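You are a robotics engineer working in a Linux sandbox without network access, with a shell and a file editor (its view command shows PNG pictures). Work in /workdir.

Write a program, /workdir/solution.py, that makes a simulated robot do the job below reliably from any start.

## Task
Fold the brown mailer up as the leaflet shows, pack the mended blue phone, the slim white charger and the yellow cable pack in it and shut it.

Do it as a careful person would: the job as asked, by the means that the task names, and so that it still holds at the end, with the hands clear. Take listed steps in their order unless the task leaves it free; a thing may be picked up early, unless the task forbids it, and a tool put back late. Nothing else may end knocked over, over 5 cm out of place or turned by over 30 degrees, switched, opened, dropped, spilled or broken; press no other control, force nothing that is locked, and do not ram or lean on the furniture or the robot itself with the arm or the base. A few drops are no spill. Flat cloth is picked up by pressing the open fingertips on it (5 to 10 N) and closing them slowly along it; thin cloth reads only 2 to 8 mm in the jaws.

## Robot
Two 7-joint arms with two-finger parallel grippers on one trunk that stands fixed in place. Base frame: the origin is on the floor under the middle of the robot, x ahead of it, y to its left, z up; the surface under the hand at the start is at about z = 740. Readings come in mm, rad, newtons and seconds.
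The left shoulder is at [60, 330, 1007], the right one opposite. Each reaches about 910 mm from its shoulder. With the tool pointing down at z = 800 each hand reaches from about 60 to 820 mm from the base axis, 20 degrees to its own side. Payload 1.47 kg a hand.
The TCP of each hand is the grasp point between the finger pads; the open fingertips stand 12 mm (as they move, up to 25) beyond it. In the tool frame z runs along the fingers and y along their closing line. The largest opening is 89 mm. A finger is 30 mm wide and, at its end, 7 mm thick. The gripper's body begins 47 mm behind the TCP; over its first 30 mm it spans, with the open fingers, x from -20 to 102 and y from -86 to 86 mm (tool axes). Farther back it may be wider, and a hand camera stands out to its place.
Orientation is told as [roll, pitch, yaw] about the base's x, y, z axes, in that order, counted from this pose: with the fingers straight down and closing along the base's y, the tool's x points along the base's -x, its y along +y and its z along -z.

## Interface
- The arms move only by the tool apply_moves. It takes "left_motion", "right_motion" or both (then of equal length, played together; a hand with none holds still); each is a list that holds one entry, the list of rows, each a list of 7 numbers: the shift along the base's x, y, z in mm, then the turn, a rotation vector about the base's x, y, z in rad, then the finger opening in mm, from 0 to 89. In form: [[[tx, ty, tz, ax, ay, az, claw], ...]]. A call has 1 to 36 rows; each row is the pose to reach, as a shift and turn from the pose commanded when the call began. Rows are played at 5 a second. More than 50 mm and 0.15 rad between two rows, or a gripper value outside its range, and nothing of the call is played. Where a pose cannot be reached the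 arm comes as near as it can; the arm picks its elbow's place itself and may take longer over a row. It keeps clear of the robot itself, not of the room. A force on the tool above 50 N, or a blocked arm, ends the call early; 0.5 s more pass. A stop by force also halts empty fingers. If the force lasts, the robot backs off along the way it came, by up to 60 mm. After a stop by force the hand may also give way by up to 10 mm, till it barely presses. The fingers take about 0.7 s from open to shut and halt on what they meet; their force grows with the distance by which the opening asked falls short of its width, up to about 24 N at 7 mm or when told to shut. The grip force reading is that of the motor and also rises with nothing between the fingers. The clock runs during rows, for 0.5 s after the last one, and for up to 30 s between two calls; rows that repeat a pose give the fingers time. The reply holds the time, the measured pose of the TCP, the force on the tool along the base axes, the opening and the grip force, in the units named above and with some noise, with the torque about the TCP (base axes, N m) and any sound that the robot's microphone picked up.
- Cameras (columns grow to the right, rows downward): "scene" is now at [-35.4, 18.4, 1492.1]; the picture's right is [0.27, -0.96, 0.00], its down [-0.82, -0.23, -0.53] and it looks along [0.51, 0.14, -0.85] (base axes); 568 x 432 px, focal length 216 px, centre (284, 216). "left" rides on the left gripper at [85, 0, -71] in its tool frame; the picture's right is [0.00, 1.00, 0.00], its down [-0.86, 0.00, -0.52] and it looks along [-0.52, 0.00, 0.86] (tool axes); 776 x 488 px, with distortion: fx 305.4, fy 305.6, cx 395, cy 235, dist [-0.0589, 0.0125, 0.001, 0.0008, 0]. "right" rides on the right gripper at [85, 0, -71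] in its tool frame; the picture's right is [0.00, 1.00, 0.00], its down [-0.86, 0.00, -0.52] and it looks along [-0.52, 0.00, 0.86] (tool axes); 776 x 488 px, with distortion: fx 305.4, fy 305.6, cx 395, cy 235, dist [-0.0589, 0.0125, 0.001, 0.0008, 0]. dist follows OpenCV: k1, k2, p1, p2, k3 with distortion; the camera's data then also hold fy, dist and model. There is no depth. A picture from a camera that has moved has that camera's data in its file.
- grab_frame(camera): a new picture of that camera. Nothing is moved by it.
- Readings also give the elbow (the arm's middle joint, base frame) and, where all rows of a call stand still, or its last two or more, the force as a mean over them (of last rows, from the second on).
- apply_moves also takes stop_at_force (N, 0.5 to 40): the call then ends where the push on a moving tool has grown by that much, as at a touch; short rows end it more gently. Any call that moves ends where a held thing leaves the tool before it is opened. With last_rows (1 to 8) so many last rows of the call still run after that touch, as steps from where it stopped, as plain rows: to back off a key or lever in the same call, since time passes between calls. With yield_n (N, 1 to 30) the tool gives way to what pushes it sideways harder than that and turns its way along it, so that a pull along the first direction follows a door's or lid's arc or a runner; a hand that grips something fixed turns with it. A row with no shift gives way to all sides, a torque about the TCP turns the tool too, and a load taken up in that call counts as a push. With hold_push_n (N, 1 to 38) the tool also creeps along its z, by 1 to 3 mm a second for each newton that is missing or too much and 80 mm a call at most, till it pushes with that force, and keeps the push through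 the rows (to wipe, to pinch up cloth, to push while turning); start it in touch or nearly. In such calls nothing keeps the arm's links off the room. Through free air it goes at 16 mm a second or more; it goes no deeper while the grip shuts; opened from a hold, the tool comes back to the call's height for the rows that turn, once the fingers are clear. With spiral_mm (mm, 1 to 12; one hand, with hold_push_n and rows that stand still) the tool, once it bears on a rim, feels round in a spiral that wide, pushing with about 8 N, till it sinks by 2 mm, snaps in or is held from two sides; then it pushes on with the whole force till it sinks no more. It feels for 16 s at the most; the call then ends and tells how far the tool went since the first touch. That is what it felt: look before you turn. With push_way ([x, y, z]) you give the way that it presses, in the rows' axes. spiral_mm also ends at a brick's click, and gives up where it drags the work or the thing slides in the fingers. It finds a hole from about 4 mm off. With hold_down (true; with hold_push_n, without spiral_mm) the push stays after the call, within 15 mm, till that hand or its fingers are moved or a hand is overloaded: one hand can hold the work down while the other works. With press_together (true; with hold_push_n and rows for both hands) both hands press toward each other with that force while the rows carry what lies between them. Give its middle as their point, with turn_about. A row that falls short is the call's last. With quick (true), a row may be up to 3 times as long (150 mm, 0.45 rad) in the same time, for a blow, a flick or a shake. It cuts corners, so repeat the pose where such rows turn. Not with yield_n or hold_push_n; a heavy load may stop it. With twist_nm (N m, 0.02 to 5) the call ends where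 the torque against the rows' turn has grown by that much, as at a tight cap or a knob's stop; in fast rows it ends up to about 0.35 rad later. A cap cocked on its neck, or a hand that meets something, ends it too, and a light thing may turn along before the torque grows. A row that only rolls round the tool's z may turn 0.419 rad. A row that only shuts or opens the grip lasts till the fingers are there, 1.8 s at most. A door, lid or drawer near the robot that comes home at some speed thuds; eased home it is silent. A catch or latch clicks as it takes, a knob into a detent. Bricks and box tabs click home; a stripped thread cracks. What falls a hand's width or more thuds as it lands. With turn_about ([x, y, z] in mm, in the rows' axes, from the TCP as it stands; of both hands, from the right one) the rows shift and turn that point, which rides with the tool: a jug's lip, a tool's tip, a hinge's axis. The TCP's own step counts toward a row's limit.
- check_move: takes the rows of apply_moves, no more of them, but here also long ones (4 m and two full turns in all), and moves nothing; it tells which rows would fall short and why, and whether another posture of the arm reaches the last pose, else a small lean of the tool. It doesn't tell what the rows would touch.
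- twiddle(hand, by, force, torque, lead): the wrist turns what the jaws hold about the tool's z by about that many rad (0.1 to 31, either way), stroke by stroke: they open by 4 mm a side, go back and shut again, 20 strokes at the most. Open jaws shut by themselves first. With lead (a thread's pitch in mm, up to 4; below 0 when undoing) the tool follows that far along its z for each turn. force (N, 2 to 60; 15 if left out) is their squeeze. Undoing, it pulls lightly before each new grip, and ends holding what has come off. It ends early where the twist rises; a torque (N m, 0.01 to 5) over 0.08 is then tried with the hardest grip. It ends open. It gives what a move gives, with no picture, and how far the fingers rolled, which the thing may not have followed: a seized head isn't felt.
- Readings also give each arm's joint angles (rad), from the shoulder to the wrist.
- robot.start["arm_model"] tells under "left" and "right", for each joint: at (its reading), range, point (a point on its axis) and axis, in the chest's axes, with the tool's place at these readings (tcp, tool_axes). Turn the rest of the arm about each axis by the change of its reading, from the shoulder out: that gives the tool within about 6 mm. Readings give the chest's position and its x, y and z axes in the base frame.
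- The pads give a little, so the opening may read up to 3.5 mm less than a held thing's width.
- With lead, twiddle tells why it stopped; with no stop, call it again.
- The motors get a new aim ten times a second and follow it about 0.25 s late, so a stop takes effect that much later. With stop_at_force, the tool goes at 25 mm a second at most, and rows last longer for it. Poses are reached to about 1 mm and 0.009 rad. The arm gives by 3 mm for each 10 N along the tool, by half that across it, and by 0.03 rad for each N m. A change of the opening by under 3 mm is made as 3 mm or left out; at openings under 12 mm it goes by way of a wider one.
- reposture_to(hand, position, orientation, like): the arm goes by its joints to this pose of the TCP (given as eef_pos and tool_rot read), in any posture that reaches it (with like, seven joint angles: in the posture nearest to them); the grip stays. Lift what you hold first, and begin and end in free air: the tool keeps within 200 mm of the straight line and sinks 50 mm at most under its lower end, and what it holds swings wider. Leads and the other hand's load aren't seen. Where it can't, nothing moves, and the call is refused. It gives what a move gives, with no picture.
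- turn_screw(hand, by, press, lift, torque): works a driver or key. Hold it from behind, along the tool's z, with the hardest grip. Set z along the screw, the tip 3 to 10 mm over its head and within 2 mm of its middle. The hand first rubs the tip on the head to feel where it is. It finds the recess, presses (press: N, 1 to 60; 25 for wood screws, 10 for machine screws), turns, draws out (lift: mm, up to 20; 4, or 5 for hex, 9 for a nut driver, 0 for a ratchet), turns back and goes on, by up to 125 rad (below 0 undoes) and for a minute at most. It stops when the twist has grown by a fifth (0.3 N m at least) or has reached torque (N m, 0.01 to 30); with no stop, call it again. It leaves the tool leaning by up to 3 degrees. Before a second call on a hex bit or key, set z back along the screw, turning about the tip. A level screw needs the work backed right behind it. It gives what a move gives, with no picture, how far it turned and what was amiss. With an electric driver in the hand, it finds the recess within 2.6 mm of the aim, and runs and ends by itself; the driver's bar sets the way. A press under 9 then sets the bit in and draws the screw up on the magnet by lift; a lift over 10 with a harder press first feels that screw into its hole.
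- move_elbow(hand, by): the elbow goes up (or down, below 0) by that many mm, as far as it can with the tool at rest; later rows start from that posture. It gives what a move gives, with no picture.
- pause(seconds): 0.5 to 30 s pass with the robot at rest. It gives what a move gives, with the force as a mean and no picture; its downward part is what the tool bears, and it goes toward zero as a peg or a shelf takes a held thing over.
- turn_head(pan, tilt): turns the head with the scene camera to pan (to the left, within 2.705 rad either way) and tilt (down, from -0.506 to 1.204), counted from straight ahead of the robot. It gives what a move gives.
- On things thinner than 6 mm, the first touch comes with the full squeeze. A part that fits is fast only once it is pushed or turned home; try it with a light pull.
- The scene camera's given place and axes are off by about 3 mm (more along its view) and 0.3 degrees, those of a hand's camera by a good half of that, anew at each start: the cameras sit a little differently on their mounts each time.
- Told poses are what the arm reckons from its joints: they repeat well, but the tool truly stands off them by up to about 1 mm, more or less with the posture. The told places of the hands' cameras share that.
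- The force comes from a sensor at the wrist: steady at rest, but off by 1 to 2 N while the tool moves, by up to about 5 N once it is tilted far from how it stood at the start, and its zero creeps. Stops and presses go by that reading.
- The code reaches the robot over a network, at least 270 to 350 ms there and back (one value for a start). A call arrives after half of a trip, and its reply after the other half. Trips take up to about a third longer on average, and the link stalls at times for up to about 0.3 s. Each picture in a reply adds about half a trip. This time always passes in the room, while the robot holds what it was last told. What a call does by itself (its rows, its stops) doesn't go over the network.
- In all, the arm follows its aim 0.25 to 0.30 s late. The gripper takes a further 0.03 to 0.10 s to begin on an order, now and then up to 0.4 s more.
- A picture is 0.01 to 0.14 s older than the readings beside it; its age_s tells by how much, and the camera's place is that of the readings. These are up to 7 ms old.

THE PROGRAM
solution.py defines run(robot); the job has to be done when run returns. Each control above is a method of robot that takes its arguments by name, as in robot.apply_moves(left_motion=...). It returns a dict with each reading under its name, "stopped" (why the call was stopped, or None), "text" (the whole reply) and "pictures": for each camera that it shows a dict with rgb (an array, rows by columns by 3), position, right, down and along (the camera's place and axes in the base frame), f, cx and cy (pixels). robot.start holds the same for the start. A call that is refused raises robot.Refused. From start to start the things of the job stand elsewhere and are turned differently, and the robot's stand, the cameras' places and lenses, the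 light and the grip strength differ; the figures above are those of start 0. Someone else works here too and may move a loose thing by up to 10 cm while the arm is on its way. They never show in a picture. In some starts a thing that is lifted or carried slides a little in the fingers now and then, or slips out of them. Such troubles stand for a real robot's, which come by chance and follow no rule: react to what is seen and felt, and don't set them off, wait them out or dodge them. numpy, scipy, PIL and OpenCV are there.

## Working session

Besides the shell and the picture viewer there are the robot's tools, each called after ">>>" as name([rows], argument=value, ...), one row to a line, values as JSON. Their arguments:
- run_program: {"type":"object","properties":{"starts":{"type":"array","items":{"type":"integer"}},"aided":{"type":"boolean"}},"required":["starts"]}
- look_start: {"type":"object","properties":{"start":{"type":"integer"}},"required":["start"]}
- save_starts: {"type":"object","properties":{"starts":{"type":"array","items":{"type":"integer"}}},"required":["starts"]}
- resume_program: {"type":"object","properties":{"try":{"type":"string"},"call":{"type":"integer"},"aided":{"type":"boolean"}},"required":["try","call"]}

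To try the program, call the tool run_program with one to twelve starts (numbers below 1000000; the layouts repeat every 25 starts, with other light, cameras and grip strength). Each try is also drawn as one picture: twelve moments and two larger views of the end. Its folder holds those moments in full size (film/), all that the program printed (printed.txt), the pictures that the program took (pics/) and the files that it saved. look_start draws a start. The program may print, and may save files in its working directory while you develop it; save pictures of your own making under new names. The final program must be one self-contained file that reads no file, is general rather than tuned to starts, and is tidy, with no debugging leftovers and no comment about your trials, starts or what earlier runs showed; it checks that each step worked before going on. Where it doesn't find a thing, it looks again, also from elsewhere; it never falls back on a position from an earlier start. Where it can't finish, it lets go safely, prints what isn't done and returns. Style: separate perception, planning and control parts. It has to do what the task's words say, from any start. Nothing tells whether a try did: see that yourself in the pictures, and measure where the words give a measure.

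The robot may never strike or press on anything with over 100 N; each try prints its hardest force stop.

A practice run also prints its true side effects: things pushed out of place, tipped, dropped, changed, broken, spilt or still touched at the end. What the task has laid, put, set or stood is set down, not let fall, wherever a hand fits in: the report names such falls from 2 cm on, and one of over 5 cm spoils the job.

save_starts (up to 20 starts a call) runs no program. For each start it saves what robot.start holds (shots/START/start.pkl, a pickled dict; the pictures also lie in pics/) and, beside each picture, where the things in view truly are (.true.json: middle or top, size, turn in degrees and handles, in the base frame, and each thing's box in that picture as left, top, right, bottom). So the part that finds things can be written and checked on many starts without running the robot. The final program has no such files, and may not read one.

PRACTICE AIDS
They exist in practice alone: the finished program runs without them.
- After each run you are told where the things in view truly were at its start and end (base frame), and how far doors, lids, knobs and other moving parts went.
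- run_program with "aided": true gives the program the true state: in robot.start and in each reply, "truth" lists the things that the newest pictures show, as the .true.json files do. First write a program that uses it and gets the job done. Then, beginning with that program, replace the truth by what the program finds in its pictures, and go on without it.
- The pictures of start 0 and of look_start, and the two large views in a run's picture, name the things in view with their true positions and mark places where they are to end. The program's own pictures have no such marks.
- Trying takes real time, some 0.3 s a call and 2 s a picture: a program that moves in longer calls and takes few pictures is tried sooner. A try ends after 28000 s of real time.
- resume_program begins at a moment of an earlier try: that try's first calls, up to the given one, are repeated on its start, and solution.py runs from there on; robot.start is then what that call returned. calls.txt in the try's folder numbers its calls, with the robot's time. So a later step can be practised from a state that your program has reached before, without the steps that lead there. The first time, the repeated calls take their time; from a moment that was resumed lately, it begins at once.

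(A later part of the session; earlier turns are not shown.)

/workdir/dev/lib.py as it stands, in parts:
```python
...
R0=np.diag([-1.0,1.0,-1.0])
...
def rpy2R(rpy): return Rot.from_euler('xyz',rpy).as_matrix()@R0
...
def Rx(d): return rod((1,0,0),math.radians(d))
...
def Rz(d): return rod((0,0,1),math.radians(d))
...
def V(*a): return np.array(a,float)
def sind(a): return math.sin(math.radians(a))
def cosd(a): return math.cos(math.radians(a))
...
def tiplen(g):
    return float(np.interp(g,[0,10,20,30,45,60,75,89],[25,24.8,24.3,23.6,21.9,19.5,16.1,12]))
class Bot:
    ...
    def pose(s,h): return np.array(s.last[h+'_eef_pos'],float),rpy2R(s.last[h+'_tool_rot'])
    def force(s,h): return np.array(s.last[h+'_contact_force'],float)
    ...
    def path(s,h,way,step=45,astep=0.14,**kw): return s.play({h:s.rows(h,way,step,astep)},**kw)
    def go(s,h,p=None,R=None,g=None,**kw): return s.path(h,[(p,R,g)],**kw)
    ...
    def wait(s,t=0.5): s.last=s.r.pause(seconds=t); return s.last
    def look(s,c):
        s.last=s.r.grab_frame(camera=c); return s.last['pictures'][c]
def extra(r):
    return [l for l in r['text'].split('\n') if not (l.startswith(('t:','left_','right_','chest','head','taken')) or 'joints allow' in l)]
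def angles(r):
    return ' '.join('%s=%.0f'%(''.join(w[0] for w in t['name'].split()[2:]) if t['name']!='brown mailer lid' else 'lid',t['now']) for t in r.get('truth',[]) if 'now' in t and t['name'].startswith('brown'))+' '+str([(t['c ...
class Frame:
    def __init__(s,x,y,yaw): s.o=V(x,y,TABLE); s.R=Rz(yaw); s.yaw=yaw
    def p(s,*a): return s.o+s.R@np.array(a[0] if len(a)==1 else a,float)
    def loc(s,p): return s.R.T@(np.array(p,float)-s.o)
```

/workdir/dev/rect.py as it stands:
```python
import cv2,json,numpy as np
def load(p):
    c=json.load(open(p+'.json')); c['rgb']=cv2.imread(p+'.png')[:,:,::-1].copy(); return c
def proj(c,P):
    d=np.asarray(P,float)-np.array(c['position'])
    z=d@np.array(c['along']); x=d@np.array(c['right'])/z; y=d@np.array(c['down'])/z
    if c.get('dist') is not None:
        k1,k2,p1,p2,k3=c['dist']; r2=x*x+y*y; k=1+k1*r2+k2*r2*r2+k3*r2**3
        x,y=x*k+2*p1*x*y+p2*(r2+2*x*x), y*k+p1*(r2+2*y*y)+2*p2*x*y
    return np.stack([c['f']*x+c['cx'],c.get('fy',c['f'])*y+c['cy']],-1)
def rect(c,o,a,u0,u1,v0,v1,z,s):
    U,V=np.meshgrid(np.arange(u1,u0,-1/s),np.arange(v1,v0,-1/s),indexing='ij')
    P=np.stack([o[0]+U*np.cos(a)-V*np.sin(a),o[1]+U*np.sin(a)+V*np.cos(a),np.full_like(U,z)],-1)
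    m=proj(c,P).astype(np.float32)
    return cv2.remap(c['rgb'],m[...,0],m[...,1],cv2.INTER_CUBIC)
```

>>> run_program(starts=[0], aided=true)

```text
start 0: the program ran to its end; ended at 103 s after 62 calls; force stops 0; side effects: none; picture: runs/006_start0/film.png
truly, at the start (base frame, mm): brown mailer middle [423.0, 274.0, 741.0], turned -108.0 degrees; mended blue phone middle [585.0, -119.0, 754.0], turned 172.0 degrees; brown mailer inside top [427.0, 273.0, 743.0], turned -108.0 degrees; slim white charger middle [491.0, -106.0, 754.0], turned 172.0 degrees; yellow cable pack middle [406.0, -95.0, 754.0], turned 82.0 degrees; small job board middle [486.0, -106.0, 759.0], turned 82.0 degrees; brown mailer back wall middle [513.0, 246.0, 741.0], turned to -0.0 degrees (shut 90.0, open 0.0); brown mailer lid middle [601.0, 218.0, 741.0], turned to -0.0 degrees (shut 90.0, open 0.0); brown mailer right back ear middle [474.0, 125.0, 741.0], turned to 0.0 degrees (shut 90.0, open 0.0); brown mailer left back ear middle [550.0, 368.0, 741.0], turned to 0.0 degrees (shut 90.0, open 0.0); brown mailer right outer wall middle [383.0, 144.0, 741.0], turned to 0.0 degrees (shut 90.0, open 0.0); brown mailer left outer wall middle [464.0, 404.0, 741.0], turned to 0.0 degrees (shut 90.0, open 0.0); brown mailer front wall middle [334.0, 302.0, 741.0], turned to 0.0 degrees (shut 90.0, open 0.0); brown mailer right inner wall middle [361.0, 77.0, 741.0], turned to 0.0 degrees (shut 90.0, open 0.0); brown mailer right lid wing middle [567.0, 107.0, 741.0], turned to 0.0 degrees (shut 90.0, open 0.0); brown mailer left lid wing middle [637.0, 329.0, 741.0], turned to 0.0 degrees (shut 90.0, open 0.0)
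truly, at the end (base frame, mm): brown mailer middle [423.0, 274.0, 741.0], turned -108.0 degrees; mended blue phone middle [585.0, -119.0, 754.0], turned 172.0 degrees; brown mailer inside top [427.0, 273.0, 743.0], turned -108.0 degrees; slim white charger middle [491.0, -106.0, 754.0], turned 172.0 degrees; yellow cable pack middle [406.0, -95.0, 754.0], turned 82.0 degrees; brown mailer right inner wall middle [361.0, 77.0, 741.0], turned to 0.0 degrees (shut 90.0, open 0.0); small job board middle [486.0, -106.0, 759.0], turned 82.0 degrees; brown mailer right wall top middle [372.0, 110.0, 741.0], turned to 0.0 degrees (shut 90.0, open 0.0); brown mailer right back ear middle [474.0, 125.0, 741.0], turned to 0.0 degrees (shut 90.0, open 0.0); brown mailer right outer wall middle [383.0, 144.0, 741.0], turned to 0.0 degrees (shut 90.0, open 0.0); brown mailer right lid wing middle [567.0, 107.0, 741.0], turned to 0.0 degrees (shut 90.0, open 0.0); brown mailer left outer wall middle [464.0, 404.0, 741.0], turned to 0.0 degrees (shut 90.0, open 0.0); brown mailer left back ear middle [550.0, 368.0, 741.0], turned to 0.0 degrees (shut 90.0, open 0.0); brown mailer right front ear middle [297.0, 180.0, 741.0], turned to -0.0 degrees (shut 90.0, open 0.0); brown mailer left wall top middle [475.0, 438.0, 741.0], turned to 0.0 degrees (shut 90.0, open 0.0); brown mailer back wall middle [513.0, 246.0, 741.0], turned to -0.0 degrees (shut 90.0, open 0.0)
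truly, parts that move: brown mailer back wall turns from 90 (shut) to 0 (open) degrees: -0 at the start, -0 to -0 on the way, -0 at the end; brown mailer lid turns from 90 (shut) to 0 (open) degrees: -0 at the start, -0 to -0 on the way, -0 at the end; brown mailer right back ear turns from 90 (shut) to 0 (open) degrees: 0 at the start, 0 to 0 on the way, 0 at the end; brown mailer left back ear turns from 90 (shut) to 0 (open) degrees: 0 at the start, 0 to 0 on the way, 0 at the end; brown mailer right outer wall turns from 90 (shut) to 0 (open) degrees: 0 at the start, 0 to 0 on the way, 0 at the end; brown mailer left outer wall turns from 90 (shut) to 0 (open) degrees: 0 at the start, 0 to 0 on the way, 0 at the end; brown mailer front wall turns from 90 (shut) to 0 (open) degrees: 0 at the start, 0 to 0 on the way, 0 at the end; brown mailer right inner wall turns from 90 (shut) to 0 (open) degrees: 0 at the start, 0 to 0 on the way, 0 at the end
: [0.22, -0.045, -0.031, 2.257, 1.208, 1.119, 1.068]
left_elbow: [98.9, 323.0, 1302.0]
right_eef_pos: [480.0, -150.5, 950.2]
right_tool_rot: [0.0, 0.0, 0.0]
right_contact_force: [0.3, 0.1, 0.2]
right_ft_torque: [-0.01, 0.04, 0.0]
right_finger_gap: 88.7
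right_grasp_force: 0.0
right_joint angles: [0.396, -0.024, 0.009, 2.119, 0.0, 1.047, -2.738]
right_elbow: [101.9, -311.9, 1301.1]
chest position: [-0.1, -0.2, 1006.8]
chest axes: [[1.0, 0.0, 0.0], [0.0, 1.0, 0.0], [0.0, 0.0, 1.0]]
head pan, tilt: [0.269, 1.009]
0 0.0 [559.9, 4.7, 764.5] [560.0, 4.7, 764.5] [-0.2, 0.2, 0.1] stopped in row 8 (right hand): the force on the tool changed by as much as was asked; the commanded pose now lies on the row's line, as far along as the tool got
10 10.0 [560.0, 5.2, 764.9] [560.1, 5.3, 764.9] [-0.2, 0.1, 0.1] stopped in row 8 (right hand): the force on the tool changed by as much as was asked; the commanded pose now lies on the row's line, as far along as the tool got
20 20.1 [560.1, 4.6, 765.3] [560.1, 4.7, 765.3] [-0.1, 0.1, 0.2] stopped in row 8 (right hand): the force on the tool changed by as much as was asked; the commanded pose now lies on the row's line, as far along as the tool got
30 29.9 [559.9, 5.5, 765.1] [560.0, 5.5, 765.1] [-0.2, 0.3, 0.1] stopped in row 7 (right hand): the force on the tool changed by as much as was asked; the commanded pose now lies on the row's line, as far along as the tool got
45 44.9 [559.6, 4.9, 763.7] [559.7, 4.9, 763.7] [-0.2, 0.2, 0.0] stopped in row 8 (right hand): the force on the tool changed by as much as was asked; the commanded pose now lies on the row's line, as far along as the tool got
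60 60.0 [560.3, 5.2, 761.2] [560.3, 5.3, 761.2] [-0.3, -0.1, 0.3] stopped in row 12 (right hand): the force on the tool changed by as much as was asked; the commanded pose now lies on the row's line, as far along as the tool got
75 74.8 [560.3, 4.7, 762.8] [560.3, 4.8, 762.9] [-0.3, 0.1, 0.4] stopped in row 10 (right hand): the force on the tool changed by as much as was asked; the commanded pose now lies on the row's line, as far along as the tool got
89 88.7 [560.1, 5.0, 757.9] [560.1, 4.9, 758.0] [-0.1, 0.0, 0.1] stopped in row 14 (right hand): the force on the tool changed by as much as was asked; the commanded pose now lies on the row's line, as far along as the tool got
["stopped in row 14 (right hand): the force on the tool changed by as much as was asked; the commanded pose now lies on the row's line, as far along as the tool got"]
```

```bash
cd /workdir; python3 - <<'E'
import sys,pickle; sys.path.insert(0,'/workdir/dev')
from rect import *; from lib import *
o=pickle.load(open('runs/006_start0/grip.pkl','rb'))
def view(r,ax,z0,z1,h,s=2.5,off=0):
    c=r['pictures']['left']; p=np.array(r['right_eef_pos']); R=rpy2R(r['right_tool_rot'])
    Z,X=np.meshgrid(np.arange(z0,z1,1/s),np.arange(-h,h,1/s),indexing='ij')
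    P=p+Z[...,None]*R[:,2]+X[...,None]*R[:,ax]+off*R[:,1-ax]
    m=proj(c,P).astype(np.float32); im=cv2.remap(c['rgb'],m[...,0],m[...,1],cv2.INTER_CUBIC)
    im=(255*(im/255.)**0.6).astype(np.uint8)
    for z in range(z0,z1,10): cv2.line(im,(0,int((z-z0)*s)),(8,int((z-z0)*s)),(255,0,0)); cv2.putText(im,str(z),(10,int((z-z0)*s)+4),0,0.35,(255,0,0))
    for x in range(-h,h,20): cv2.line(im,(int((x+h)*s),im.shape[0]-8),(int((x+h)*s),im.shape[0]),(255,0,0)); cv2.putText(im,str(x),(int((x+h)*s)-10,im.shape[0]-12),0,0.35,(255,0,0))
    return im
a=np.hstack([view(o[i],1,-120,40,100) for i in (2,3,5)])
b=np.hstack([view(o[0],0,-200,40,120),view(o[6],1,-200,40,80),view(o[7],0,-200,40,100)])
cv2.imwrite('/tmp/m.png',np.vstack([a,b])[:,:,::-1])
E
```

```text
Traceback (most recent call last):
  File "<stdin>", line 13, in <module>
  File "<stdin>", line 5, in view
KeyError: 'right_eef_pos'
```

View /tmp/m.png

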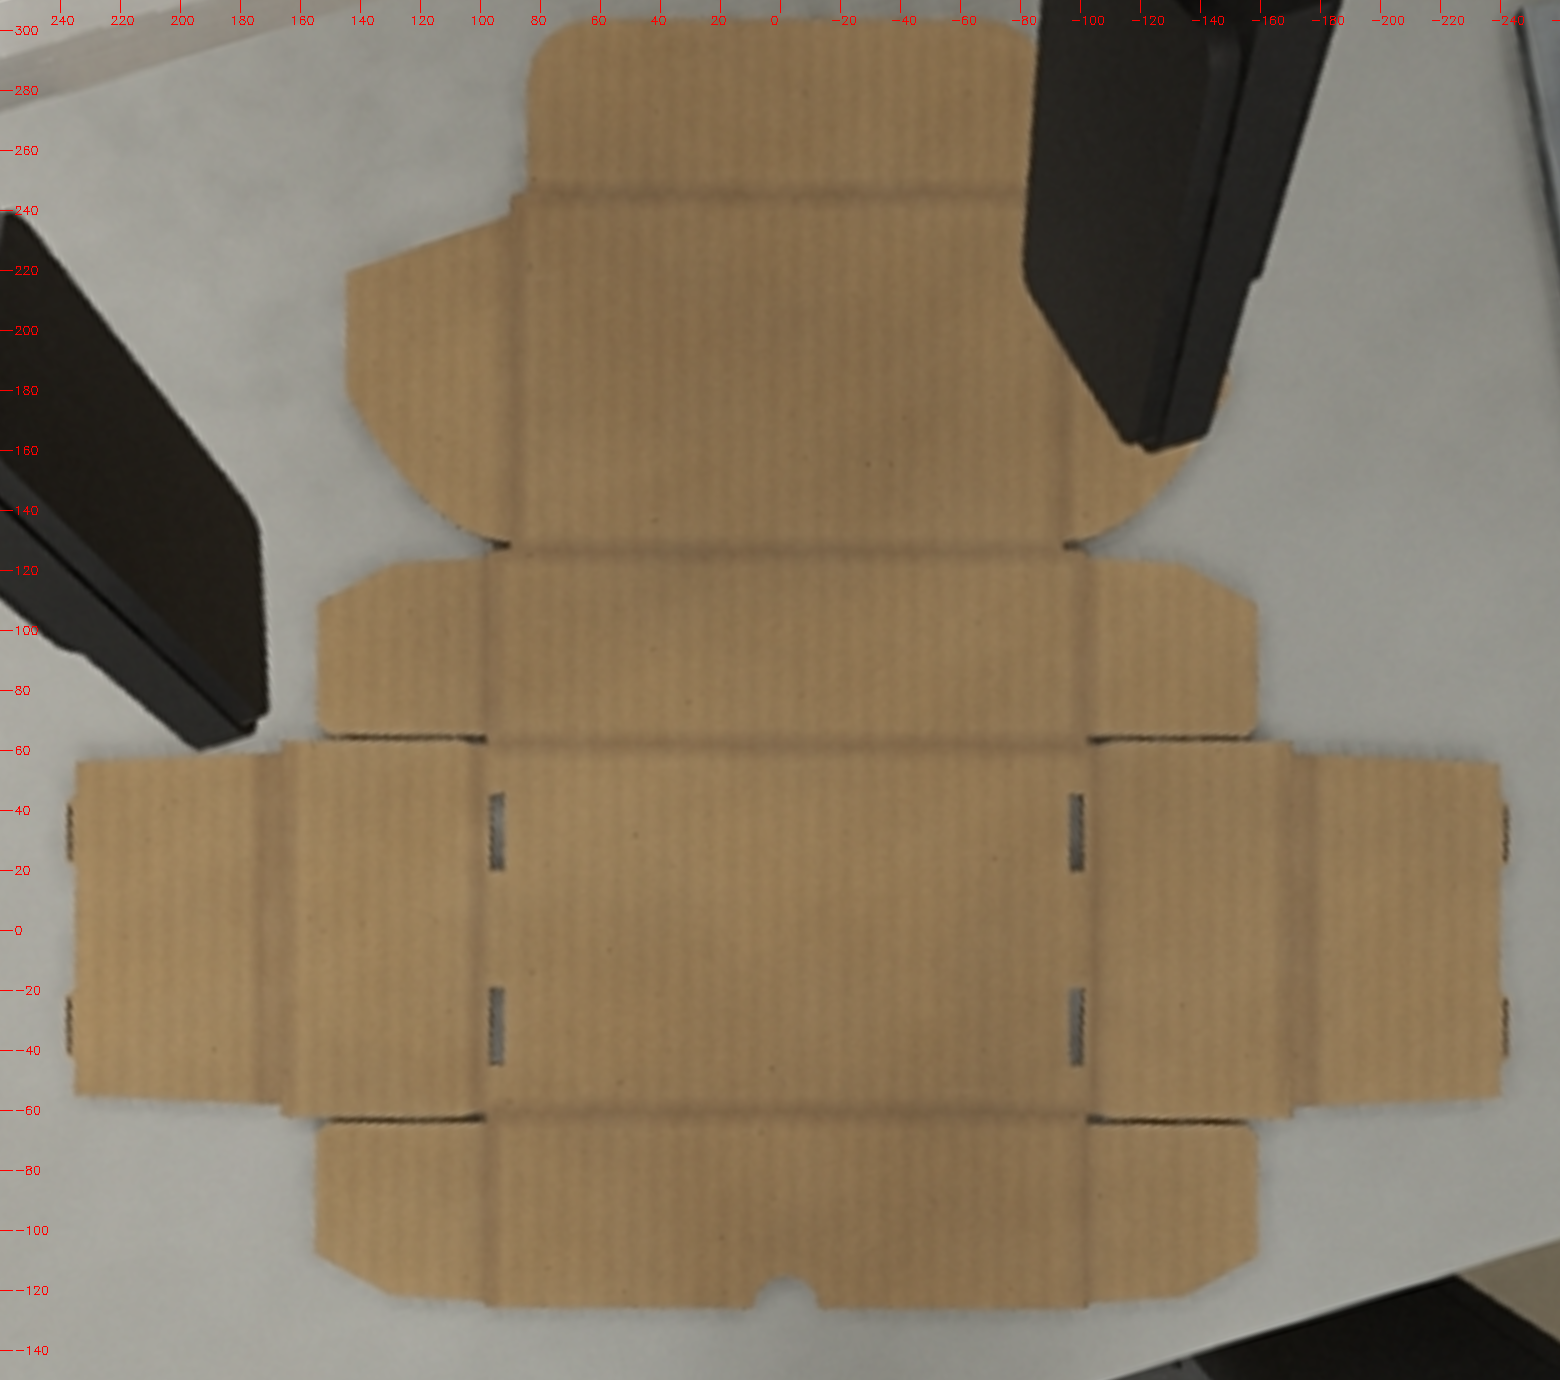

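```bash
cd /workdir; python3 - <<'E'
import sys,pickle; sys.path.insert(0,'/workdir/dev')
from rect import *; from lib import *
o=pickle.load(open('runs/006_start0/grip.pkl','rb')); print(o[0].keys())
PS=[([480,-110,960],0)]*2+[([480,-140,960],-1.57)]*4+[([480,-170,860],-1.57),([480,-170,860],0)]
def view(i,ax,z0,z1,h,s=2.0,off=0):
    c=o[i]['pictures']['left']; p=np.array(PS[i][0]); R=rpy2R([0,0,PS[i][1]])
    Z,X=np.meshgrid(np.arange(z0,z1,1/s),np.arange(-h,h,1/s),indexing='ij')
    P=p+Z[...,None]*R[:,2]+X[...,None]*R[:,ax]+off*R[:,1-ax]
    m=proj(c,P).astype(np.float32); im=cv2.remap(c['rgb'],m[...,0],m[...,1],cv2.INTER_CUBIC)
    im=(255*(im/255.)**0.6).astype(np.uint8)
    for z in range(z0,z1,10): cv2.line(im,(0,int((z-z0)*s)),(8,int((z-z0)*s)),(255,0,0)); cv2.putText(im,str(z),(10,int((z-z0)*s)+4),0,0.35,(255,0,0))
    for x in range(-h,h,20): cv2.line(im,(int((x+h)*s),im.shape[0]-8),(int((x+h)*s),im.shape[0]),(255,0,0)); cv2.putText(im,str(x),(int((x+h)*s)-10,im.shape[0]-12),0,0.35,(255,0,0))
    return im
a=np.hstack([view(i,1,-120,40,100) for i in (2,3,5)])
b=np.hstack([view(0,0,-240,40,120),view(6,1,-240,40,80),view(7,0,-240,40,100)])
cv2.imwrite('/tmp/g.png',np.vstack([a,b])[:,:,::-1])
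E
```

```text
dict_keys(['stopped', 'text', 'taken', 'truth', 'pictures'])
```

View /tmp/g.png

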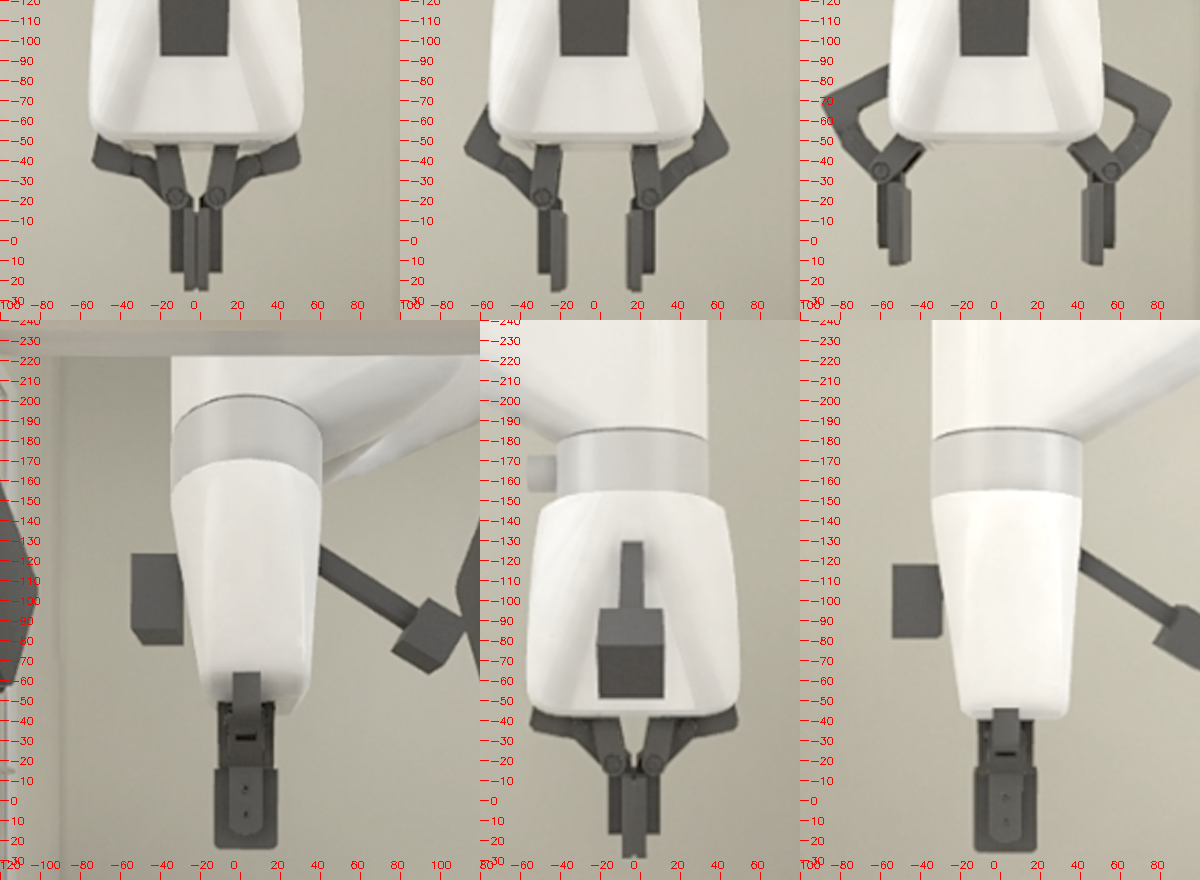

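```bash
cd /workdir; python3 - <<'E'
s=open('dev/lib.py').read()
s=s.replace("""        s.last=s.r.grab_frame(camera=c); return s.last['pictures'][c]""","""        s.seen=s.r.grab_frame(camera=c); return s.seen['pictures'][c]""")
s=s.replace("[25,24.8,24.3,23.6,21.9,19.5,16.1,12]","[24.3,24.8,25,24.8,23.5,21,17.2,12]")
open('dev/lib.py','w').write(s)
E
cat dev/lib.py > solution.py; cat >> solution.py <<'E'
def run(robot):
    b=Bot(robot); F=Frame(423.3,274.2,-17.5)
    def tcp(p,R,g=0): return F.p(p)-tiplen(g)*R[:,2]
    def rep(tag,h='right'):
        p,R=b.pose(h); print(tag,'tip',F.loc(p+tiplen(b.g[h])*R[:,2]).round(1),'F',(F.R.T@b.force(h)).round(1),'Fl',(F.R.T@b.force('left')).round(1),angles(b.last)[:60],b.last['stopped'] or '')
    RL=F.R@Rx(-15)@Rz(270)@R0
    b.go('left',g=0); b.rep('left',tcp([0,40,100],RL),RL)
    b.go('left',tcp([0,40,12],RL)); b.go('left',tcp([0,40,-5],RL),stop_at_force=3,step=2)
    b.go('left',hold_push_n=20,hold_down=True); b.path('left',[(None,None,None)]*8,hold_push_n=20,hold_down=True); rep('hold','left'); print(extra(b.last))
    RR=F.R@R0
    b.go('right',tcp([-150,-40,100],RR),RR,0); b.go('right',tcp([-150,-40,8],RR))
    b.go('right',tcp([-150,-40,-5],RR),stop_at_force=2,step=1); rep('table')
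    w0=F.loc(b.p['right'])[2]-tiplen(0)+0.4
    b.go('right',tcp([-150,-40,w0],RR))
    for u in (-143,-142,-141,-140.5,-140):
        b.go('right',tcp([u,-40,w0],RR)); rep(u)
    b.look('scene')
    for th in (2,4,7,10,15,20,25,30,40,50,60,70,80,90):
        b.go('right',tcp([-61.5-63.5*cosd(th)-1.5*sind(th)-15,-40,w0+min(50,63.5*sind(th))],RR)); rep(th)
    b.look('scene');b.look('left'); print(angles(b.seen))
    for u in (-85,-95,-110,-130):
        b.go('right',tcp([u,-40,w0+45],RR)); rep(u)
    for i in range(3):
        b.wait(5); rep('wait')
    b.look('scene'); print(angles(b.seen))
E
```

```text
(no output)
```

>>> run_program(starts=[0], aided=true)

```text
start 0: the program ran to its end; ended at 69 s after 40 calls; force stops 0; side effects: mailer is still touched; picture: runs/007_start0/film.png
truly, at the start (base frame, mm): brown mailer middle [423.0, 274.0, 741.0], turned -108.0 degrees; mended blue phone middle [585.0, -119.0, 754.0], turned 172.0 degrees; brown mailer inside top [427.0, 273.0, 743.0], turned -108.0 degrees; slim white charger middle [491.0, -106.0, 754.0], turned 172.0 degrees; yellow cable pack middle [406.0, -95.0, 754.0], turned 82.0 degrees; small job board middle [486.0, -106.0, 759.0], turned 82.0 degrees; brown mailer back wall middle [513.0, 246.0, 741.0], turned to -0.0 degrees (shut 90.0, open 0.0); brown mailer lid middle [601.0, 218.0, 741.0], turned to -0.0 degrees (shut 90.0, open 0.0); brown mailer right back ear middle [474.0, 125.0, 741.0], turned to 0.0 degrees (shut 90.0, open 0.0); brown mailer left back ear middle [550.0, 368.0, 741.0], turned to 0.0 degrees (shut 90.0, open 0.0); brown mailer right outer wall middle [383.0, 144.0, 741.0], turned to 0.0 degrees (shut 90.0, open 0.0); brown mailer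 left outer wall middle [464.0, 404.0, 741.0], turned to 0.0 degrees (shut 90.0, open 0.0); brown mailer front wall middle [334.0, 302.0, 741.0], turned to 0.0 degrees (shut 90.0, open 0.0); brown mailer right inner wall middle [361.0, 77.0, 741.0], turned to 0.0 degrees (shut 90.0, open 0.0); brown mailer right lid wing middle [567.0, 107.0, 741.0], turned to 0.0 degrees (shut 90.0, open 0.0); brown mailer left lid wing middle [637.0, 329.0, 741.0], turned to 0.0 degrees (shut 90.0, open 0.0)
truly, at the end (base frame, mm): brown mailer middle [425.0, 273.0, 741.0], turned -107.0 degrees; mended blue phone middle [585.0, -119.0, 754.0], turned 172.0 degrees; slim white charger middle [491.0, -106.0, 754.0], turned 172.0 degrees; yellow cable pack middle [406.0, -95.0, 754.0], turned 82.0 degrees; brown mailer front wall middle [336.0, 302.0, 742.0], turned to 1.3 degrees (shut 90.0, open 0.0); brown mailer left outer wall middle [466.0, 403.0, 741.0], turned to 0.0 degrees (shut 90.0, open 0.0); brown mailer back wall middle [515.0, 245.0, 741.0], turned to 0.0 degrees (shut 90.0, open 0.0); brown mailer right front ear middle [298.0, 180.0, 742.0], turned to -0.0 degrees (shut 90.0, open 0.0); brown mailer left front ear middle [375.0, 423.0, 742.0], turned to 0.0 degrees (shut 90.0, open 0.0); brown mailer left back ear middle [552.0, 367.0, 742.0], turned to 0.0 degrees (shut 90.0, open 0.0); brown mailer left wall top middle [477.0, 437.0, 742.0], turned to -0.0 degrees (shut 90.0, open 0.0); brown mailer left inner wall middle [487.0, 471.0, 742.0], turned to -0.0 degrees (shut 90.0, open 0.0); brown mailer right outer wall middle [384.0, 144.0, 741.0], turned to 0.0 degrees (shut 90.0, open 0.0); brown mailer lid middle [603.0, 217.0, 742.0], turned to -0.0 degrees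 (shut 90.0, open 0.0); brown mailer right wall top middle [373.0, 110.0, 742.0], turned to -0.0 degrees (shut 90.0, open 0.0); brown mailer right back ear middle [475.0, 124.0, 742.0], turned to 0.0 degrees (shut 90.0, open 0.0)
truly, parts that move: brown mailer back wall turns from 90 (shut) to 0 (open) degrees: -0 at the start, -0 to -0 on the way, 0 at the end; brown mailer lid turns from 90 (shut) to 0 (open) degrees: -0 at the start, -0 to -0 on the way, -0 at the end; brown mailer right back ear turns from 90 (shut) to 0 (open) degrees: 0 at the start, 0 to 0 on the way, 0 at the end; brown mailer left back ear turns from 90 (shut) to 0 (open) degrees: 0 at the start, 0 to 0 on the way, 0 at the end; brown mailer right outer wall turns from 90 (shut) to 0 (open) degrees: 0 at the start, 0 to 0 on the way, 0 at the end; brown mailer left outer wall turns from 90 (shut) to 0 (open) degrees: 0 at the start, 0 to 0 on the way, 0 at the end; brown mailer front wall turns from 90 (shut) to 0 (open) degrees: 0 at the start, 0 to 1.5 on the way, 1.3 at the end; brown mailer right inner wall turns from 90 (shut) to 0 (open) degrees: 0 at the start, 0 to 0 on the way, 0 at the end
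4 22. ] fw=1 low=0 rfe=0 bw=0 lfe=0 lbe=0 lwt=-0 liw=-0 row=0 lid=0  
15 tip [-138.1  -40.7   16. ] F [-0.1 -0.1 -0.3] Fl [-7.6  0.4 21.3] fw=1 low=0 rfe=0 bw=0 lfe=0 lbe=0 lwt=-0 liw=-0 row=0 lid=-0 
20 tip [-136.3  -40.2   20.9] F [-0.2  0.  -0.4] Fl [-7.8  0.4 21.7] fw=1 low=0 rfe=0 bw=0 lfe=0 lbe=0 lwt=-0 liw=-0 row=0 lid=-0 
25 tip [-134.1  -39.8   26.3] F [-0.2 -0.2  0. ] Fl [-7.7  0.4 21.3] fw=1 low=0 bw=0 rfe=-0 lfe=0 lbe=0 lwt=-0 liw=-0 row=0 lid=- 
30 tip [-131.7  -40.1   31.5] F [-0.1  0.1 -0.1] Fl [-7.8  0.6 21.5] fw=1 low=0 bw=0 rfe=-0 lfe=0 lbe=0 lwt=-0 liw=-0 row=0 lid=- 
40 tip [-125.6  -40.3   40.5] F [-0.2  0.  -0.1] Fl [-7.8  0.5 21.6] fw=1 low=0 bw=0 rfe=-0 lfe=0 lbe=0 lwt=-0 liw=-0 row=0 rwt=- 
50 tip [-118.8  -40.4   48.1] F [-0.1  0.2 -0.1] Fl [-8.1  0.3 22.1] fw=1 low=0 bw=0 rfe=-0 lfe=0 lbe=0 lwt=-0 liw=-0 row=0 rwt=- 
60 tip [-109.   -39.9   50.1] F [-0.2  0.8  0.2] Fl [-7.7  0.5 21.6] fw=1 low=0 bw=0 rfe=-0 lfe=0 lbe=0 lwt=-0 liw=-0 row=0 rwt=- 
70 tip [-99.8 -40.   50.2] F [-0.1  0.2  0.1] Fl [-7.7  0.5 22. ] fw=1 low=0 bw=0 rfe=-0 lfe=0 lbe=0 lwt=-0 row=0 liw=-0 rwt=- 
80 tip [-88.5 -40.4  49.2] F [-0.2 -0.1  0.2] Fl [-7.4  0.6 21.4] fw=1 low=0 bw=0 rfe=-0 lfe=0 lbe=0 lwt=-0 row=0 liw=-0 rwt=- 
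90 tip [-78.6 -40.2  49.5] F [-0.1 -0.3  0.2] Fl [-7.6  0.6 21.4] fw=1 low=0 bw=0 rfe=-0 lfe=0 lbe=0 lwt=-0 row=0 liw=-0 rwt=- 
fw=1 low=0 bw=0 rfe=-0 lfe=0 lbe=0 lwt=-0 row=0 liw=-0 rwt=-0 lid=-0 [([425.0, 274.0, 741.0], -107.0, 0)]
-85 tip [-83.9 -40.2  44.3] F [0.1 0.3 0.2] Fl [-7.1  0.5 20.8] fw=1 low=0 bw=0 rfe=-0 lfe=0 lbe=0 lwt=-0 row=0 liw=-0 rwt=- 
-95 tip [-94.4 -40.   45.1] F [0.3 0.2 0. ] Fl [-7.2  0.6 20.8] fw=1 low=0 bw=0 rfe=-0 lfe=0 lbe=0 lwt=-0 row=0 liw=-0 rwt=- 
-110 tip [-109.2  -40.5   44.8] F [-0.1  0.2  0. ] Fl [-7.4  0.3 21.7] fw=1 low=0 bw=0 rfe=-0 lfe=0 lbe=0 lwt=-0 row=0 liw=-0 rwt=- 
-130 tip [-130.3  -40.7   44.8] F [-0.3  0.1  0.1] Fl [-7.2  0.3 21.6] fw=1 low=0 bw=0 rfe=-0 lfe=0 lbe=0 lwt=-0 liw=-0 row=0 lid=- 
wait tip [-129.9  -40.8   44.7] F [-0.2  0.   0. ] Fl [-5.5 -0.2 20.6] fw=1 low=0 bw=0 rfe=-0 lfe=0 lbe=0 lwt=-0 liw=-0 row=0 lid=- 
wait tip [-129.9  -40.8   44.7] F [-0.2  0.   0.1] Fl [-5.3 -0.  20.4] fw=1 low=0 bw=0 rfe=-0 lfe=0 lbe=0 lwt=-0 liw=-0 row=0 lid=- 
wait tip [-129.9  -40.8   44.7] F [-0.3  0.2  0.1] Fl [-5.3 -0.1 20.4] fw=1 low=0 bw=0 rfe=-0 lfe=0 lbe=0 lwt=-0 liw=-0 row=0 lid=- 
fw=1 low=0 bw=0 rfe=-0 lfe=0 lbe=0 lwt=-0 liw=-0 row=0 lid=-0 rwt=-0 [([425.0, 273.0, 741.0], -107.0, 0)]
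```

```bash
cd /workdir; cat $(ls -d runs/* | tail -1)/printed.txt
```

```text
hold tip [ 0.1 40.2  6.1] F [-8.6 -0.1 20.2] Fl [-8.6 -0.1 20.2] low=0 fw=0 bw=0 lfe=0 lbe=0 lwt=-0 liw=-0 row=0 lid=-0 rfe=0 
[]
table tip [-1.503e+02 -3.980e+01  1.000e-01] F [-0.3  0.   0.2] Fl [-7.2  0.8 19.7] fw=0 low=0 rfe=0 bw=0 lfe=0 lbe=0 lwt=-0 liw=-0 row=0 lid=-0 stopped in row 11 (right hand): the force on the tool changed by as much as was asked; the commanded pose now lies on the row's line, as far along as the tool got
-143 tip [-143.1  -40.1    0.3] F [-0.3  0.3 -0.2] Fl [-6.8  0.8 19.2] fw=0 low=0 rfe=0 bw=0 lfe=0 lbe=0 lwt=-0 liw=-0 row=0 lid=-0 
-142 tip [-142.3  -39.5    0.3] F [-0.3 -0.1 -0.1] Fl [-6.9  0.9 19.5] fw=0 low=0 rfe=0 bw=0 lfe=0 lbe=0 lwt=-0 liw=-0 row=0 lid=-0 
-141 tip [-141.   -39.7    0.2] F [-0.3  0.2  0.6] Fl [-6.8  0.8 19.3] fw=0 low=0 rfe=0 bw=0 lfe=0 lbe=0 lwt=-0 liw=-0 row=0 lid=-0 
-140.5 tip [-141.   -39.8    0.2] F [-1.8  0.7  1.5] Fl [-6.8  0.8 19.5] fw=0 low=0 rfe=0 bw=0 lfe=0 lbe=0 lwt=-0 liw=-0 row=0 lid=-0 
-140 tip [-141.   -39.8    0.2] F [-2.5  0.9  1.8] Fl [-6.6  0.9 19.2] fw=0 low=0 rfe=0 bw=0 lfe=0 lbe=0 lwt=-0 liw=-0 row=0 lid=-0 
2 tip [-139.9  -41.1    1.2] F [-2.1  0.1  0. ] Fl [-5.8  0.8 18.8] fw=1 low=0 rfe=0 bw=0 lfe=0 lbe=0 lwt=-0 liw=-0 row=0 rwt=-0 
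4 tip [-139.8  -40.1    4.4] F [-2.1  0.2 -0.1] Fl [-8.   0.4 21.7] fw=2 low=0 rfe=0 bw=0 lfe=0 lbe=0 lwt=-0 liw=-0 row=0 lid=0  
7 tip [-138.8  -39.7    7.9] F [-0.3  0.   0. ] Fl [-8.1  0.4 21.9] fw=1 low=0 rfe=0 bw=0 lfe=0 lbe=0 lwt=-0 liw=-0 row=0 lid=0  
10 tip [-138.7  -40.1   10.6] F [0. 0. 0.] Fl [-8.1  0.4 22. ] fw=1 low=0 rfe=0 bw=0 lfe=0 lbe=0 lwt=-0 liw=-0 row=0 lid=0  
15 tip [-138.1  -40.7   16. ] F [-0.1 -0.1 -0.3] Fl [-7.6  0.4 21.3] fw=1 low=0 rfe=0 bw=0 lfe=0 lbe=0 lwt=-0 liw=-0 row=0 lid=-0 
20 tip [-136.3  -40.2   20.9] F [-0.2  0.  -0.4] Fl [-7.8  0.4 21.7] fw=1 low=0 rfe=0 bw=0 lfe=0 lbe=0 lwt=-0 liw=-0 row=0 lid=-0 
25 tip [-134.1  -39.8   26.3] F [-0.2 -0.2  0. ] Fl [-7.7  0.4 21.3] fw=1 low=0 bw=0 rfe=-0 lfe=0 lbe=0 lwt=-0 liw=-0 row=0 lid=- 
30 tip [-131.7  -40.1   31.5] F [-0.1  0.1 -0.1] Fl [-7.8  0.6 21.5] fw=1 low=0 bw=0 rfe=-0 lfe=0 lbe=0 lwt=-0 liw=-0 row=0 lid=- 
40 tip [-125.6  -40.3   40.5] F [-0.2  0.  -0.1] Fl [-7.8  0.5 21.6] fw=1 low=0 bw=0 rfe=-0 lfe=0 lbe=0 lwt=-0 liw=-0 row=0 rwt=- 
50 tip [-118.8  -40.4   48.1] F [-0.1  0.2 -0.1] Fl [-8.1  0.3 22.1] fw=1 low=0 bw=0 rfe=-0 lfe=0 lbe=0 lwt=-0 liw=-0 row=0 rwt=- 
60 tip [-109.   -39.9   50.1] F [-0.2  0.8  0.2] Fl [-7.7  0.5 21.6] fw=1 low=0 bw=0 rfe=-0 lfe=0 lbe=0 lwt=-0 liw=-0 row=0 rwt=- 
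70 tip [-99.8 -40.   50.2] F [-0.1  0.2  0.1] Fl [-7.7  0.5 22. ] fw=1 low=0 bw=0 rfe=-0 lfe=0 lbe=0 lwt=-0 row=0 liw=-0 rwt=- 
80 tip [-88.5 -40.4  49.2] F [-0.2 -0.1  0.2] Fl [-7.4  0.6 21.4] fw=1 low=0 bw=0 rfe=-0 lfe=0 lbe=0 lwt=-0 row=0 liw=-0 rwt=- 
90 tip [-78.6 -40.2  49.5] F [-0.1 -0.3  0.2] Fl [-7.6  0.6 21.4] fw=1 low=0 bw=0 rfe=-0 lfe=0 lbe=0 lwt=-0 row=0 liw=-0 rwt=- 
fw=1 low=0 bw=0 rfe=-0 lfe=0 lbe=0 lwt=-0 row=0 liw=-0 rwt=-0 lid=-0 [([425.0, 274.0, 741.0], -107.0, 0)]
-85 tip [-83.9 -40.2  44.3] F [0.1 0.3 0.2] Fl [-7.1  0.5 20.8] fw=1 low=0 bw=0 rfe=-0 lfe=0 lbe=0 lwt=-0 row=0 liw=-0 rwt=- 
-95 tip [-94.4 -40.   45.1] F [0.3 0.2 0. ] Fl [-7.2  0.6 20.8] fw=1 low=0 bw=0 rfe=-0 lfe=0 lbe=0 lwt=-0 row=0 liw=-0 rwt=- 
-110 tip [-109.2  -40.5   44.8] F [-0.1  0.2  0. ] Fl [-7.4  0.3 21.7] fw=1 low=0 bw=0 rfe=-0 lfe=0 lbe=0 lwt=-0 row=0 liw=-0 rwt=- 
-130 tip [-130.3  -40.7   44.8] F [-0.3  0.1  0.1] Fl [-7.2  0.3 21.6] fw=1 low=0 bw=0 rfe=-0 lfe=0 lbe=0 lwt=-0 liw=-0 row=0 lid=- 
wait tip [-129.9  -40.8   44.7] F [-0.2  0.   0. ] Fl [-5.5 -0.2 20.6] fw=1 low=0 bw=0 rfe=-0 lfe=0 lbe=0 lwt=-0 liw=-0 row=0 lid=- 
wait tip [-129.9  -40.8   44.7] F [-0.2  0.   0.1] Fl [-5.3 -0.  20.4] fw=1 low=0 bw=0 rfe=-0 lfe=0 lbe=0 lwt=-0 liw=-0 row=0 lid=- 
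wait tip [-129.9  -40.8   44.7] F [-0.3  0.2  0.1] Fl [-5.3 -0.1 20.4] fw=1 low=0 bw=0 rfe=-0 lfe=0 lbe=0 lwt=-0 liw=-0 row=0 lid=- 
fw=1 low=0 bw=0 rfe=-0 lfe=0 lbe=0 lwt=-0 liw=-0 row=0 lid=-0 rwt=-0 [([425.0, 273.0, 741.0], -107.0, 0)]
```

```bash
cd /workdir; python3 - <<'E'
s=open('dev/lib.py').read()
i=s.index('def angles'); j=s.index('class Frame')
s=s[:i]+'''KEYS=['fw','bw','lfe','rfe','lbe','rbe','low','lwt','liw','row','rwt','riw','lid','llw','rlw','tf']
def angd(r):
    return {(''.join(w[0] for w in t['name'].split()[2:]) if t['name']!='brown mailer lid' else 'lid'):t['now'] for t in r.get('truth',[]) if 'now' in t and t['name'].startswith('brown')}
def angles(r):
    d=angd(r)
    return ' '.join('%s=%.0f'%(k,d[k]) for k in KEYS if k in d and abs(d[k])>0.7)+' '+' '.join('@%d,%d,%d y%d t%d'%(*t['centre'],t['yaw']+90,t['tilt']) for t in r.get('truth',[]) if t['name']=='brown mailer')
np.set_printoptions(suppress=True,precision=1)
'''+s[j:]
open('dev/lib.py','w').write(s)
E
cat dev/lib.py > solution.py; cat >> solution.py <<'E'
def run(robot):
    b=Bot(robot); F=Frame(423.3,274.2,-17.5)
    def tcp(p,R,g=0): return F.p(p)-tiplen(g)*R[:,2]
    def rep(tag,h='right'):
        p,R=b.pose(h); print(tag,'tip',F.loc(p+tiplen(b.g[h])*R[:,2]),'F',(F.R.T@b.force(h)),angles(b.last),(b.last['stopped'] or '')[:20])
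    RL=F.R@Rx(-15)@Rz(270)@R0
    b.go('left',g=0); b.rep('left',tcp([20,40,100],RL),RL)
    b.go('left',tcp([20,40,12],RL)); b.go('left',tcp([20,40,-5],RL),stop_at_force=3,step=2)
    b.go('left',b.p['left']-V(0,0,5),step=2); rep('hold','left')
    RR=F.R@R0
    b.go('right',tcp([-150,0,100],RR),RR,0); b.go('right',tcp([-150,0,8],RR))
    b.go('right',tcp([-150,0,-5],RR),stop_at_force=2,step=1)
    w0=F.loc(b.p['right'])[2]-tiplen(0)+0.4
    b.go('right',tcp([-150,0,w0],RR))
    for u in (-141,-138):
        b.go('right',tcp([u,0,w0],RR),step=3); rep(u)
    b.look('scene')
    def at(th,r=61.5): b.go('right',tcp([-61.5-r*cosd(th)-1.5*sind(th)-15,0,w0+min(45,63.5*sind(th))],RR),step=3); rep(th)
    for th in (4,10,20,30,45,60): at(th)
    b.go('right',b.p['right']+F.R@V(-40,0,0)); rep('free'); b.wait(5); rep('5s')
    for th in (70,90): at(th,65)
    b.go('right',b.p['right']+F.R@V(-40,0,0)); rep('free'); b.wait(5); rep('5s')
    for u in (-75,-65,-55):
        b.go('right',tcp([u,0,w0+45],RR),step=5); b.wait(1); rep(u)
    b.look('scene')
    b.go('right',b.p['right']+F.R@V(-60,0,0)); rep('free')
    for t in (2,5,10,30,30):
        b.wait(t); rep('wait')
E
```

```text
(no output)
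```

>>> run_program(starts=[0], aided=true)

```text
start 0: the program ran to its end; ended at 140 s after 37 calls; force stops 0; side effects: mailer is still touched; picture: runs/008_start0/film.png
truly, at the start (base frame, mm): brown mailer middle [423.0, 274.0, 741.0], turned -108.0 degrees; mended blue phone middle [585.0, -119.0, 754.0], turned 172.0 degrees; brown mailer inside top [427.0, 273.0, 743.0], turned -108.0 degrees; slim white charger middle [491.0, -106.0, 754.0], turned 172.0 degrees; yellow cable pack middle [406.0, -95.0, 754.0], turned 82.0 degrees; small job board middle [486.0, -106.0, 759.0], turned 82.0 degrees; brown mailer back wall middle [513.0, 246.0, 741.0], turned to -0.0 degrees (shut 90.0, open 0.0); brown mailer lid middle [601.0, 218.0, 741.0], turned to -0.0 degrees (shut 90.0, open 0.0); brown mailer right back ear middle [474.0, 125.0, 741.0], turned to 0.0 degrees (shut 90.0, open 0.0); brown mailer left back ear middle [550.0, 368.0, 741.0], turned to 0.0 degrees (shut 90.0, open 0.0); brown mailer right outer wall middle [383.0, 144.0, 741.0], turned to 0.0 degrees (shut 90.0, open 0.0); brown mailer left outer wall middle [464.0, 404.0, 741.0], turned to 0.0 degrees (shut 90.0, open 0.0); brown mailer front wall middle [334.0, 302.0, 741.0], turned to 0.0 degrees (shut 90.0, open 0.0); brown mailer right inner wall middle [361.0, 77.0, 741.0], turned to 0.0 degrees (shut 90.0, open 0.0); brown mailer right lid wing middle [567.0, 107.0, 741.0], turned to 0.0 degrees (shut 90.0, open 0.0); brown mailer left lid wing middle [637.0, 329.0, 741.0], turned to 0.0 degrees (shut 90.0, open 0.0)
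truly, at the end (base frame, mm): brown mailer middle [424.0, 274.0, 741.0], turned -108.0 degrees; mended blue phone middle [585.0, -119.0, 754.0], turned 172.0 degrees; brown mailer inside top [428.0, 273.0, 743.0], turned -108.0 degrees; slim white charger middle [491.0, -106.0, 754.0], turned 172.0 degrees; yellow cable pack middle [406.0, -95.0, 754.0], turned 82.0 degrees; brown mailer back wall middle [514.0, 246.0, 741.0], turned to 0.0 degrees (shut 90.0, open 0.0); brown mailer left outer wall middle [466.0, 404.0, 741.0], turned to 0.0 degrees (shut 90.0, open 0.0); brown mailer left back ear middle [551.0, 368.0, 741.0], turned to 0.0 degrees (shut 90.0, open 0.0); brown mailer front wall middle [335.0, 303.0, 742.0], turned to 0.0 degrees (shut 90.0, open 0.0); brown mailer left wall top middle [476.0, 438.0, 742.0], turned to -0.0 degrees (shut 90.0, open 0.0); brown mailer left front ear middle [375.0, 424.0, 741.0], turned to 0.0 degrees (shut 90.0, open 0.0); brown mailer right front ear middle [297.0, 181.0, 742.0], turned to -0.0 degrees (shut 90.0, open 0.0); brown mailer left inner wall middle [487.0, 472.0, 742.0], turned to -0.0 degrees (shut 90.0, open 0.0); brown mailer lid middle [602.0, 218.0, 742.0], turned to -0.0 degrees (shut 90.0, open 0.0); brown mailer left lid wing middle [638.0, 328.0, 741.0], turned to 0.0 degrees (shut 90.0, open 0.0); brown mailer right outer wall middle [383.0, 145.0, 741.0], turned to 0.0 degrees (shut 90.0, open 0.0)
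truly, parts that move: brown mailer back wall turns from 90 (shut) to 0 (open) degrees: -0 at the start, -0 to -0 on the way, 0 at the end; brown mailer lid turns from 90 (shut) to 0 (open) degrees: -0 at the start, -0 to -0 on the way, -0 at the end; brown mailer right back ear turns from 90 (shut) to 0 (open) degrees: 0 at the start, 0 to 0 on the way, 0 at the end; brown mailer left back ear turns from 90 (shut) to 0 (open) degrees: 0 at the start, 0 to 0 on the way, 0 at the end; brown mailer right outer wall turns from 90 (shut) to 0 (open) degrees: 0 at the start, 0 to 0 on the way, 0 at the end; brown mailer left outer wall turns from 90 (shut) to 0 (open) degrees: 0 at the start, 0 to 0 on the way, 0 at the end; brown mailer front wall turns from 90 (shut) to 0 (open) degrees: 0 at the start, 0 to 0 on the way, 0 at the end; brown mailer right inner wall turns from 90 (shut) to 0 (open) degrees: 0 at the start, 0 to 0 on the way, 0 at the end
45 tip [-104.9  -50.1  104.3] F [0.2 0.1 0.1]  @424,274,741 y-18 t0 
!! ['right hand out of reach, approached as far as the arm can: row 2 (row 2: the arm would meet the other arm; short by 6.0 mm and 0.0 rad)']
60 tip [-104.8  -50.   104.3] F [0.1 0.3 0. ]  @424,274,741 y-18 t0 
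!! ['right hand out of reach, approached as far as the arm can: row 1 (row 1: the arm would meet the other arm; short by 40.0 mm and 0.0 rad)']
free tip [-104.8  -50.   104.3] F [0.1 0.1 0.1]  @424,274,741 y-18 t0 
5s tip [-104.9  -50.   104.3] F [-0.1  0.2  0.1]  @424,274,741 y-18 t0 
!! ['right hand out of reach, approached as far as the arm can: row 2 (row 2: the arm would meet the other arm; short by 6.0 mm and 0.0 rad)']
70 tip [-104.9  -50.   104.3] F [0.1 0.1 0.1]  @424,274,741 y-18 t0 
!! ['right hand out of reach, approached as far as the arm can: row 2 (row 2: the arm would meet the other arm; short by 6.0 mm and 0.0 rad)']
90 tip [-104.9  -50.   104.3] F [0.1 0.  0.1]  @424,274,741 y-18 t0 
!! ['right hand out of reach, approached as far as the arm can: row 1 (row 1: the arm would meet the other arm; short by 40.0 mm and 0.0 rad)']
free tip [-104.9  -50.   104.3] F [0.3 0.1 0.4]  @424,274,741 y-18 t0 
5s tip [-104.9  -50.   104.3] F [-0.   0.4  0. ]  @424,274,741 y-18 t0 
!! ['right hand out of reach, approached as far as the arm can: row 1 (row 1: the arm would meet the other arm; short by 5.0 mm and 0.0 rad)']
-75 tip [-104.9  -50.   104.3] F [0.2 0.2 0.1]  @424,274,741 y-18 t0 
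!! ['right hand out of reach, approached as far as the arm can: row 1 (row 1: the arm would meet the other arm; short by 5.0 mm and 0.0 rad)']
-65 tip [-104.9  -50.   104.3] F [ 0.   0.2 -0.1]  @424,274,741 y-18 t0 
!! ['right hand out of reach, approached as far as the arm can: row 1 (row 1: the arm would meet the other arm; short by 5.0 mm and 0.0 rad)']
-55 tip [-104.9  -50.   104.3] F [0.1 0.1 0.1]  @424,274,741 y-18 t0 
!! ['right hand out of reach, approached as far as the arm can: row 1 (row 1: the arm would meet the other arm; short by 30.0 mm and 0.0 rad)']
free tip [-104.9  -50.   104.3] F [ 0.3 -0.  -0.1]  @424,274,741 y-18 t0 
wait tip [-104.9  -50.   104.3] F [0.1 0.  0. ]  @424,274,741 y-18 t0 
wait tip [-104.9  -50.   104.3] F [-0.   0.1  0. ]  @424,274,741 y-18 t0 
wait tip [-104.9  -50.   104.3] F [0.1 0.1 0.3]  @424,274,741 y-18 t0 
wait tip [-104.9  -50.   104.3] F [-0.2  0.   0. ]  @424,274,741 y-18 t0 
wait tip [-104.9  -50.   104.3] F [0.  0.2 0. ]  @424,274,741 y-18 t0
```

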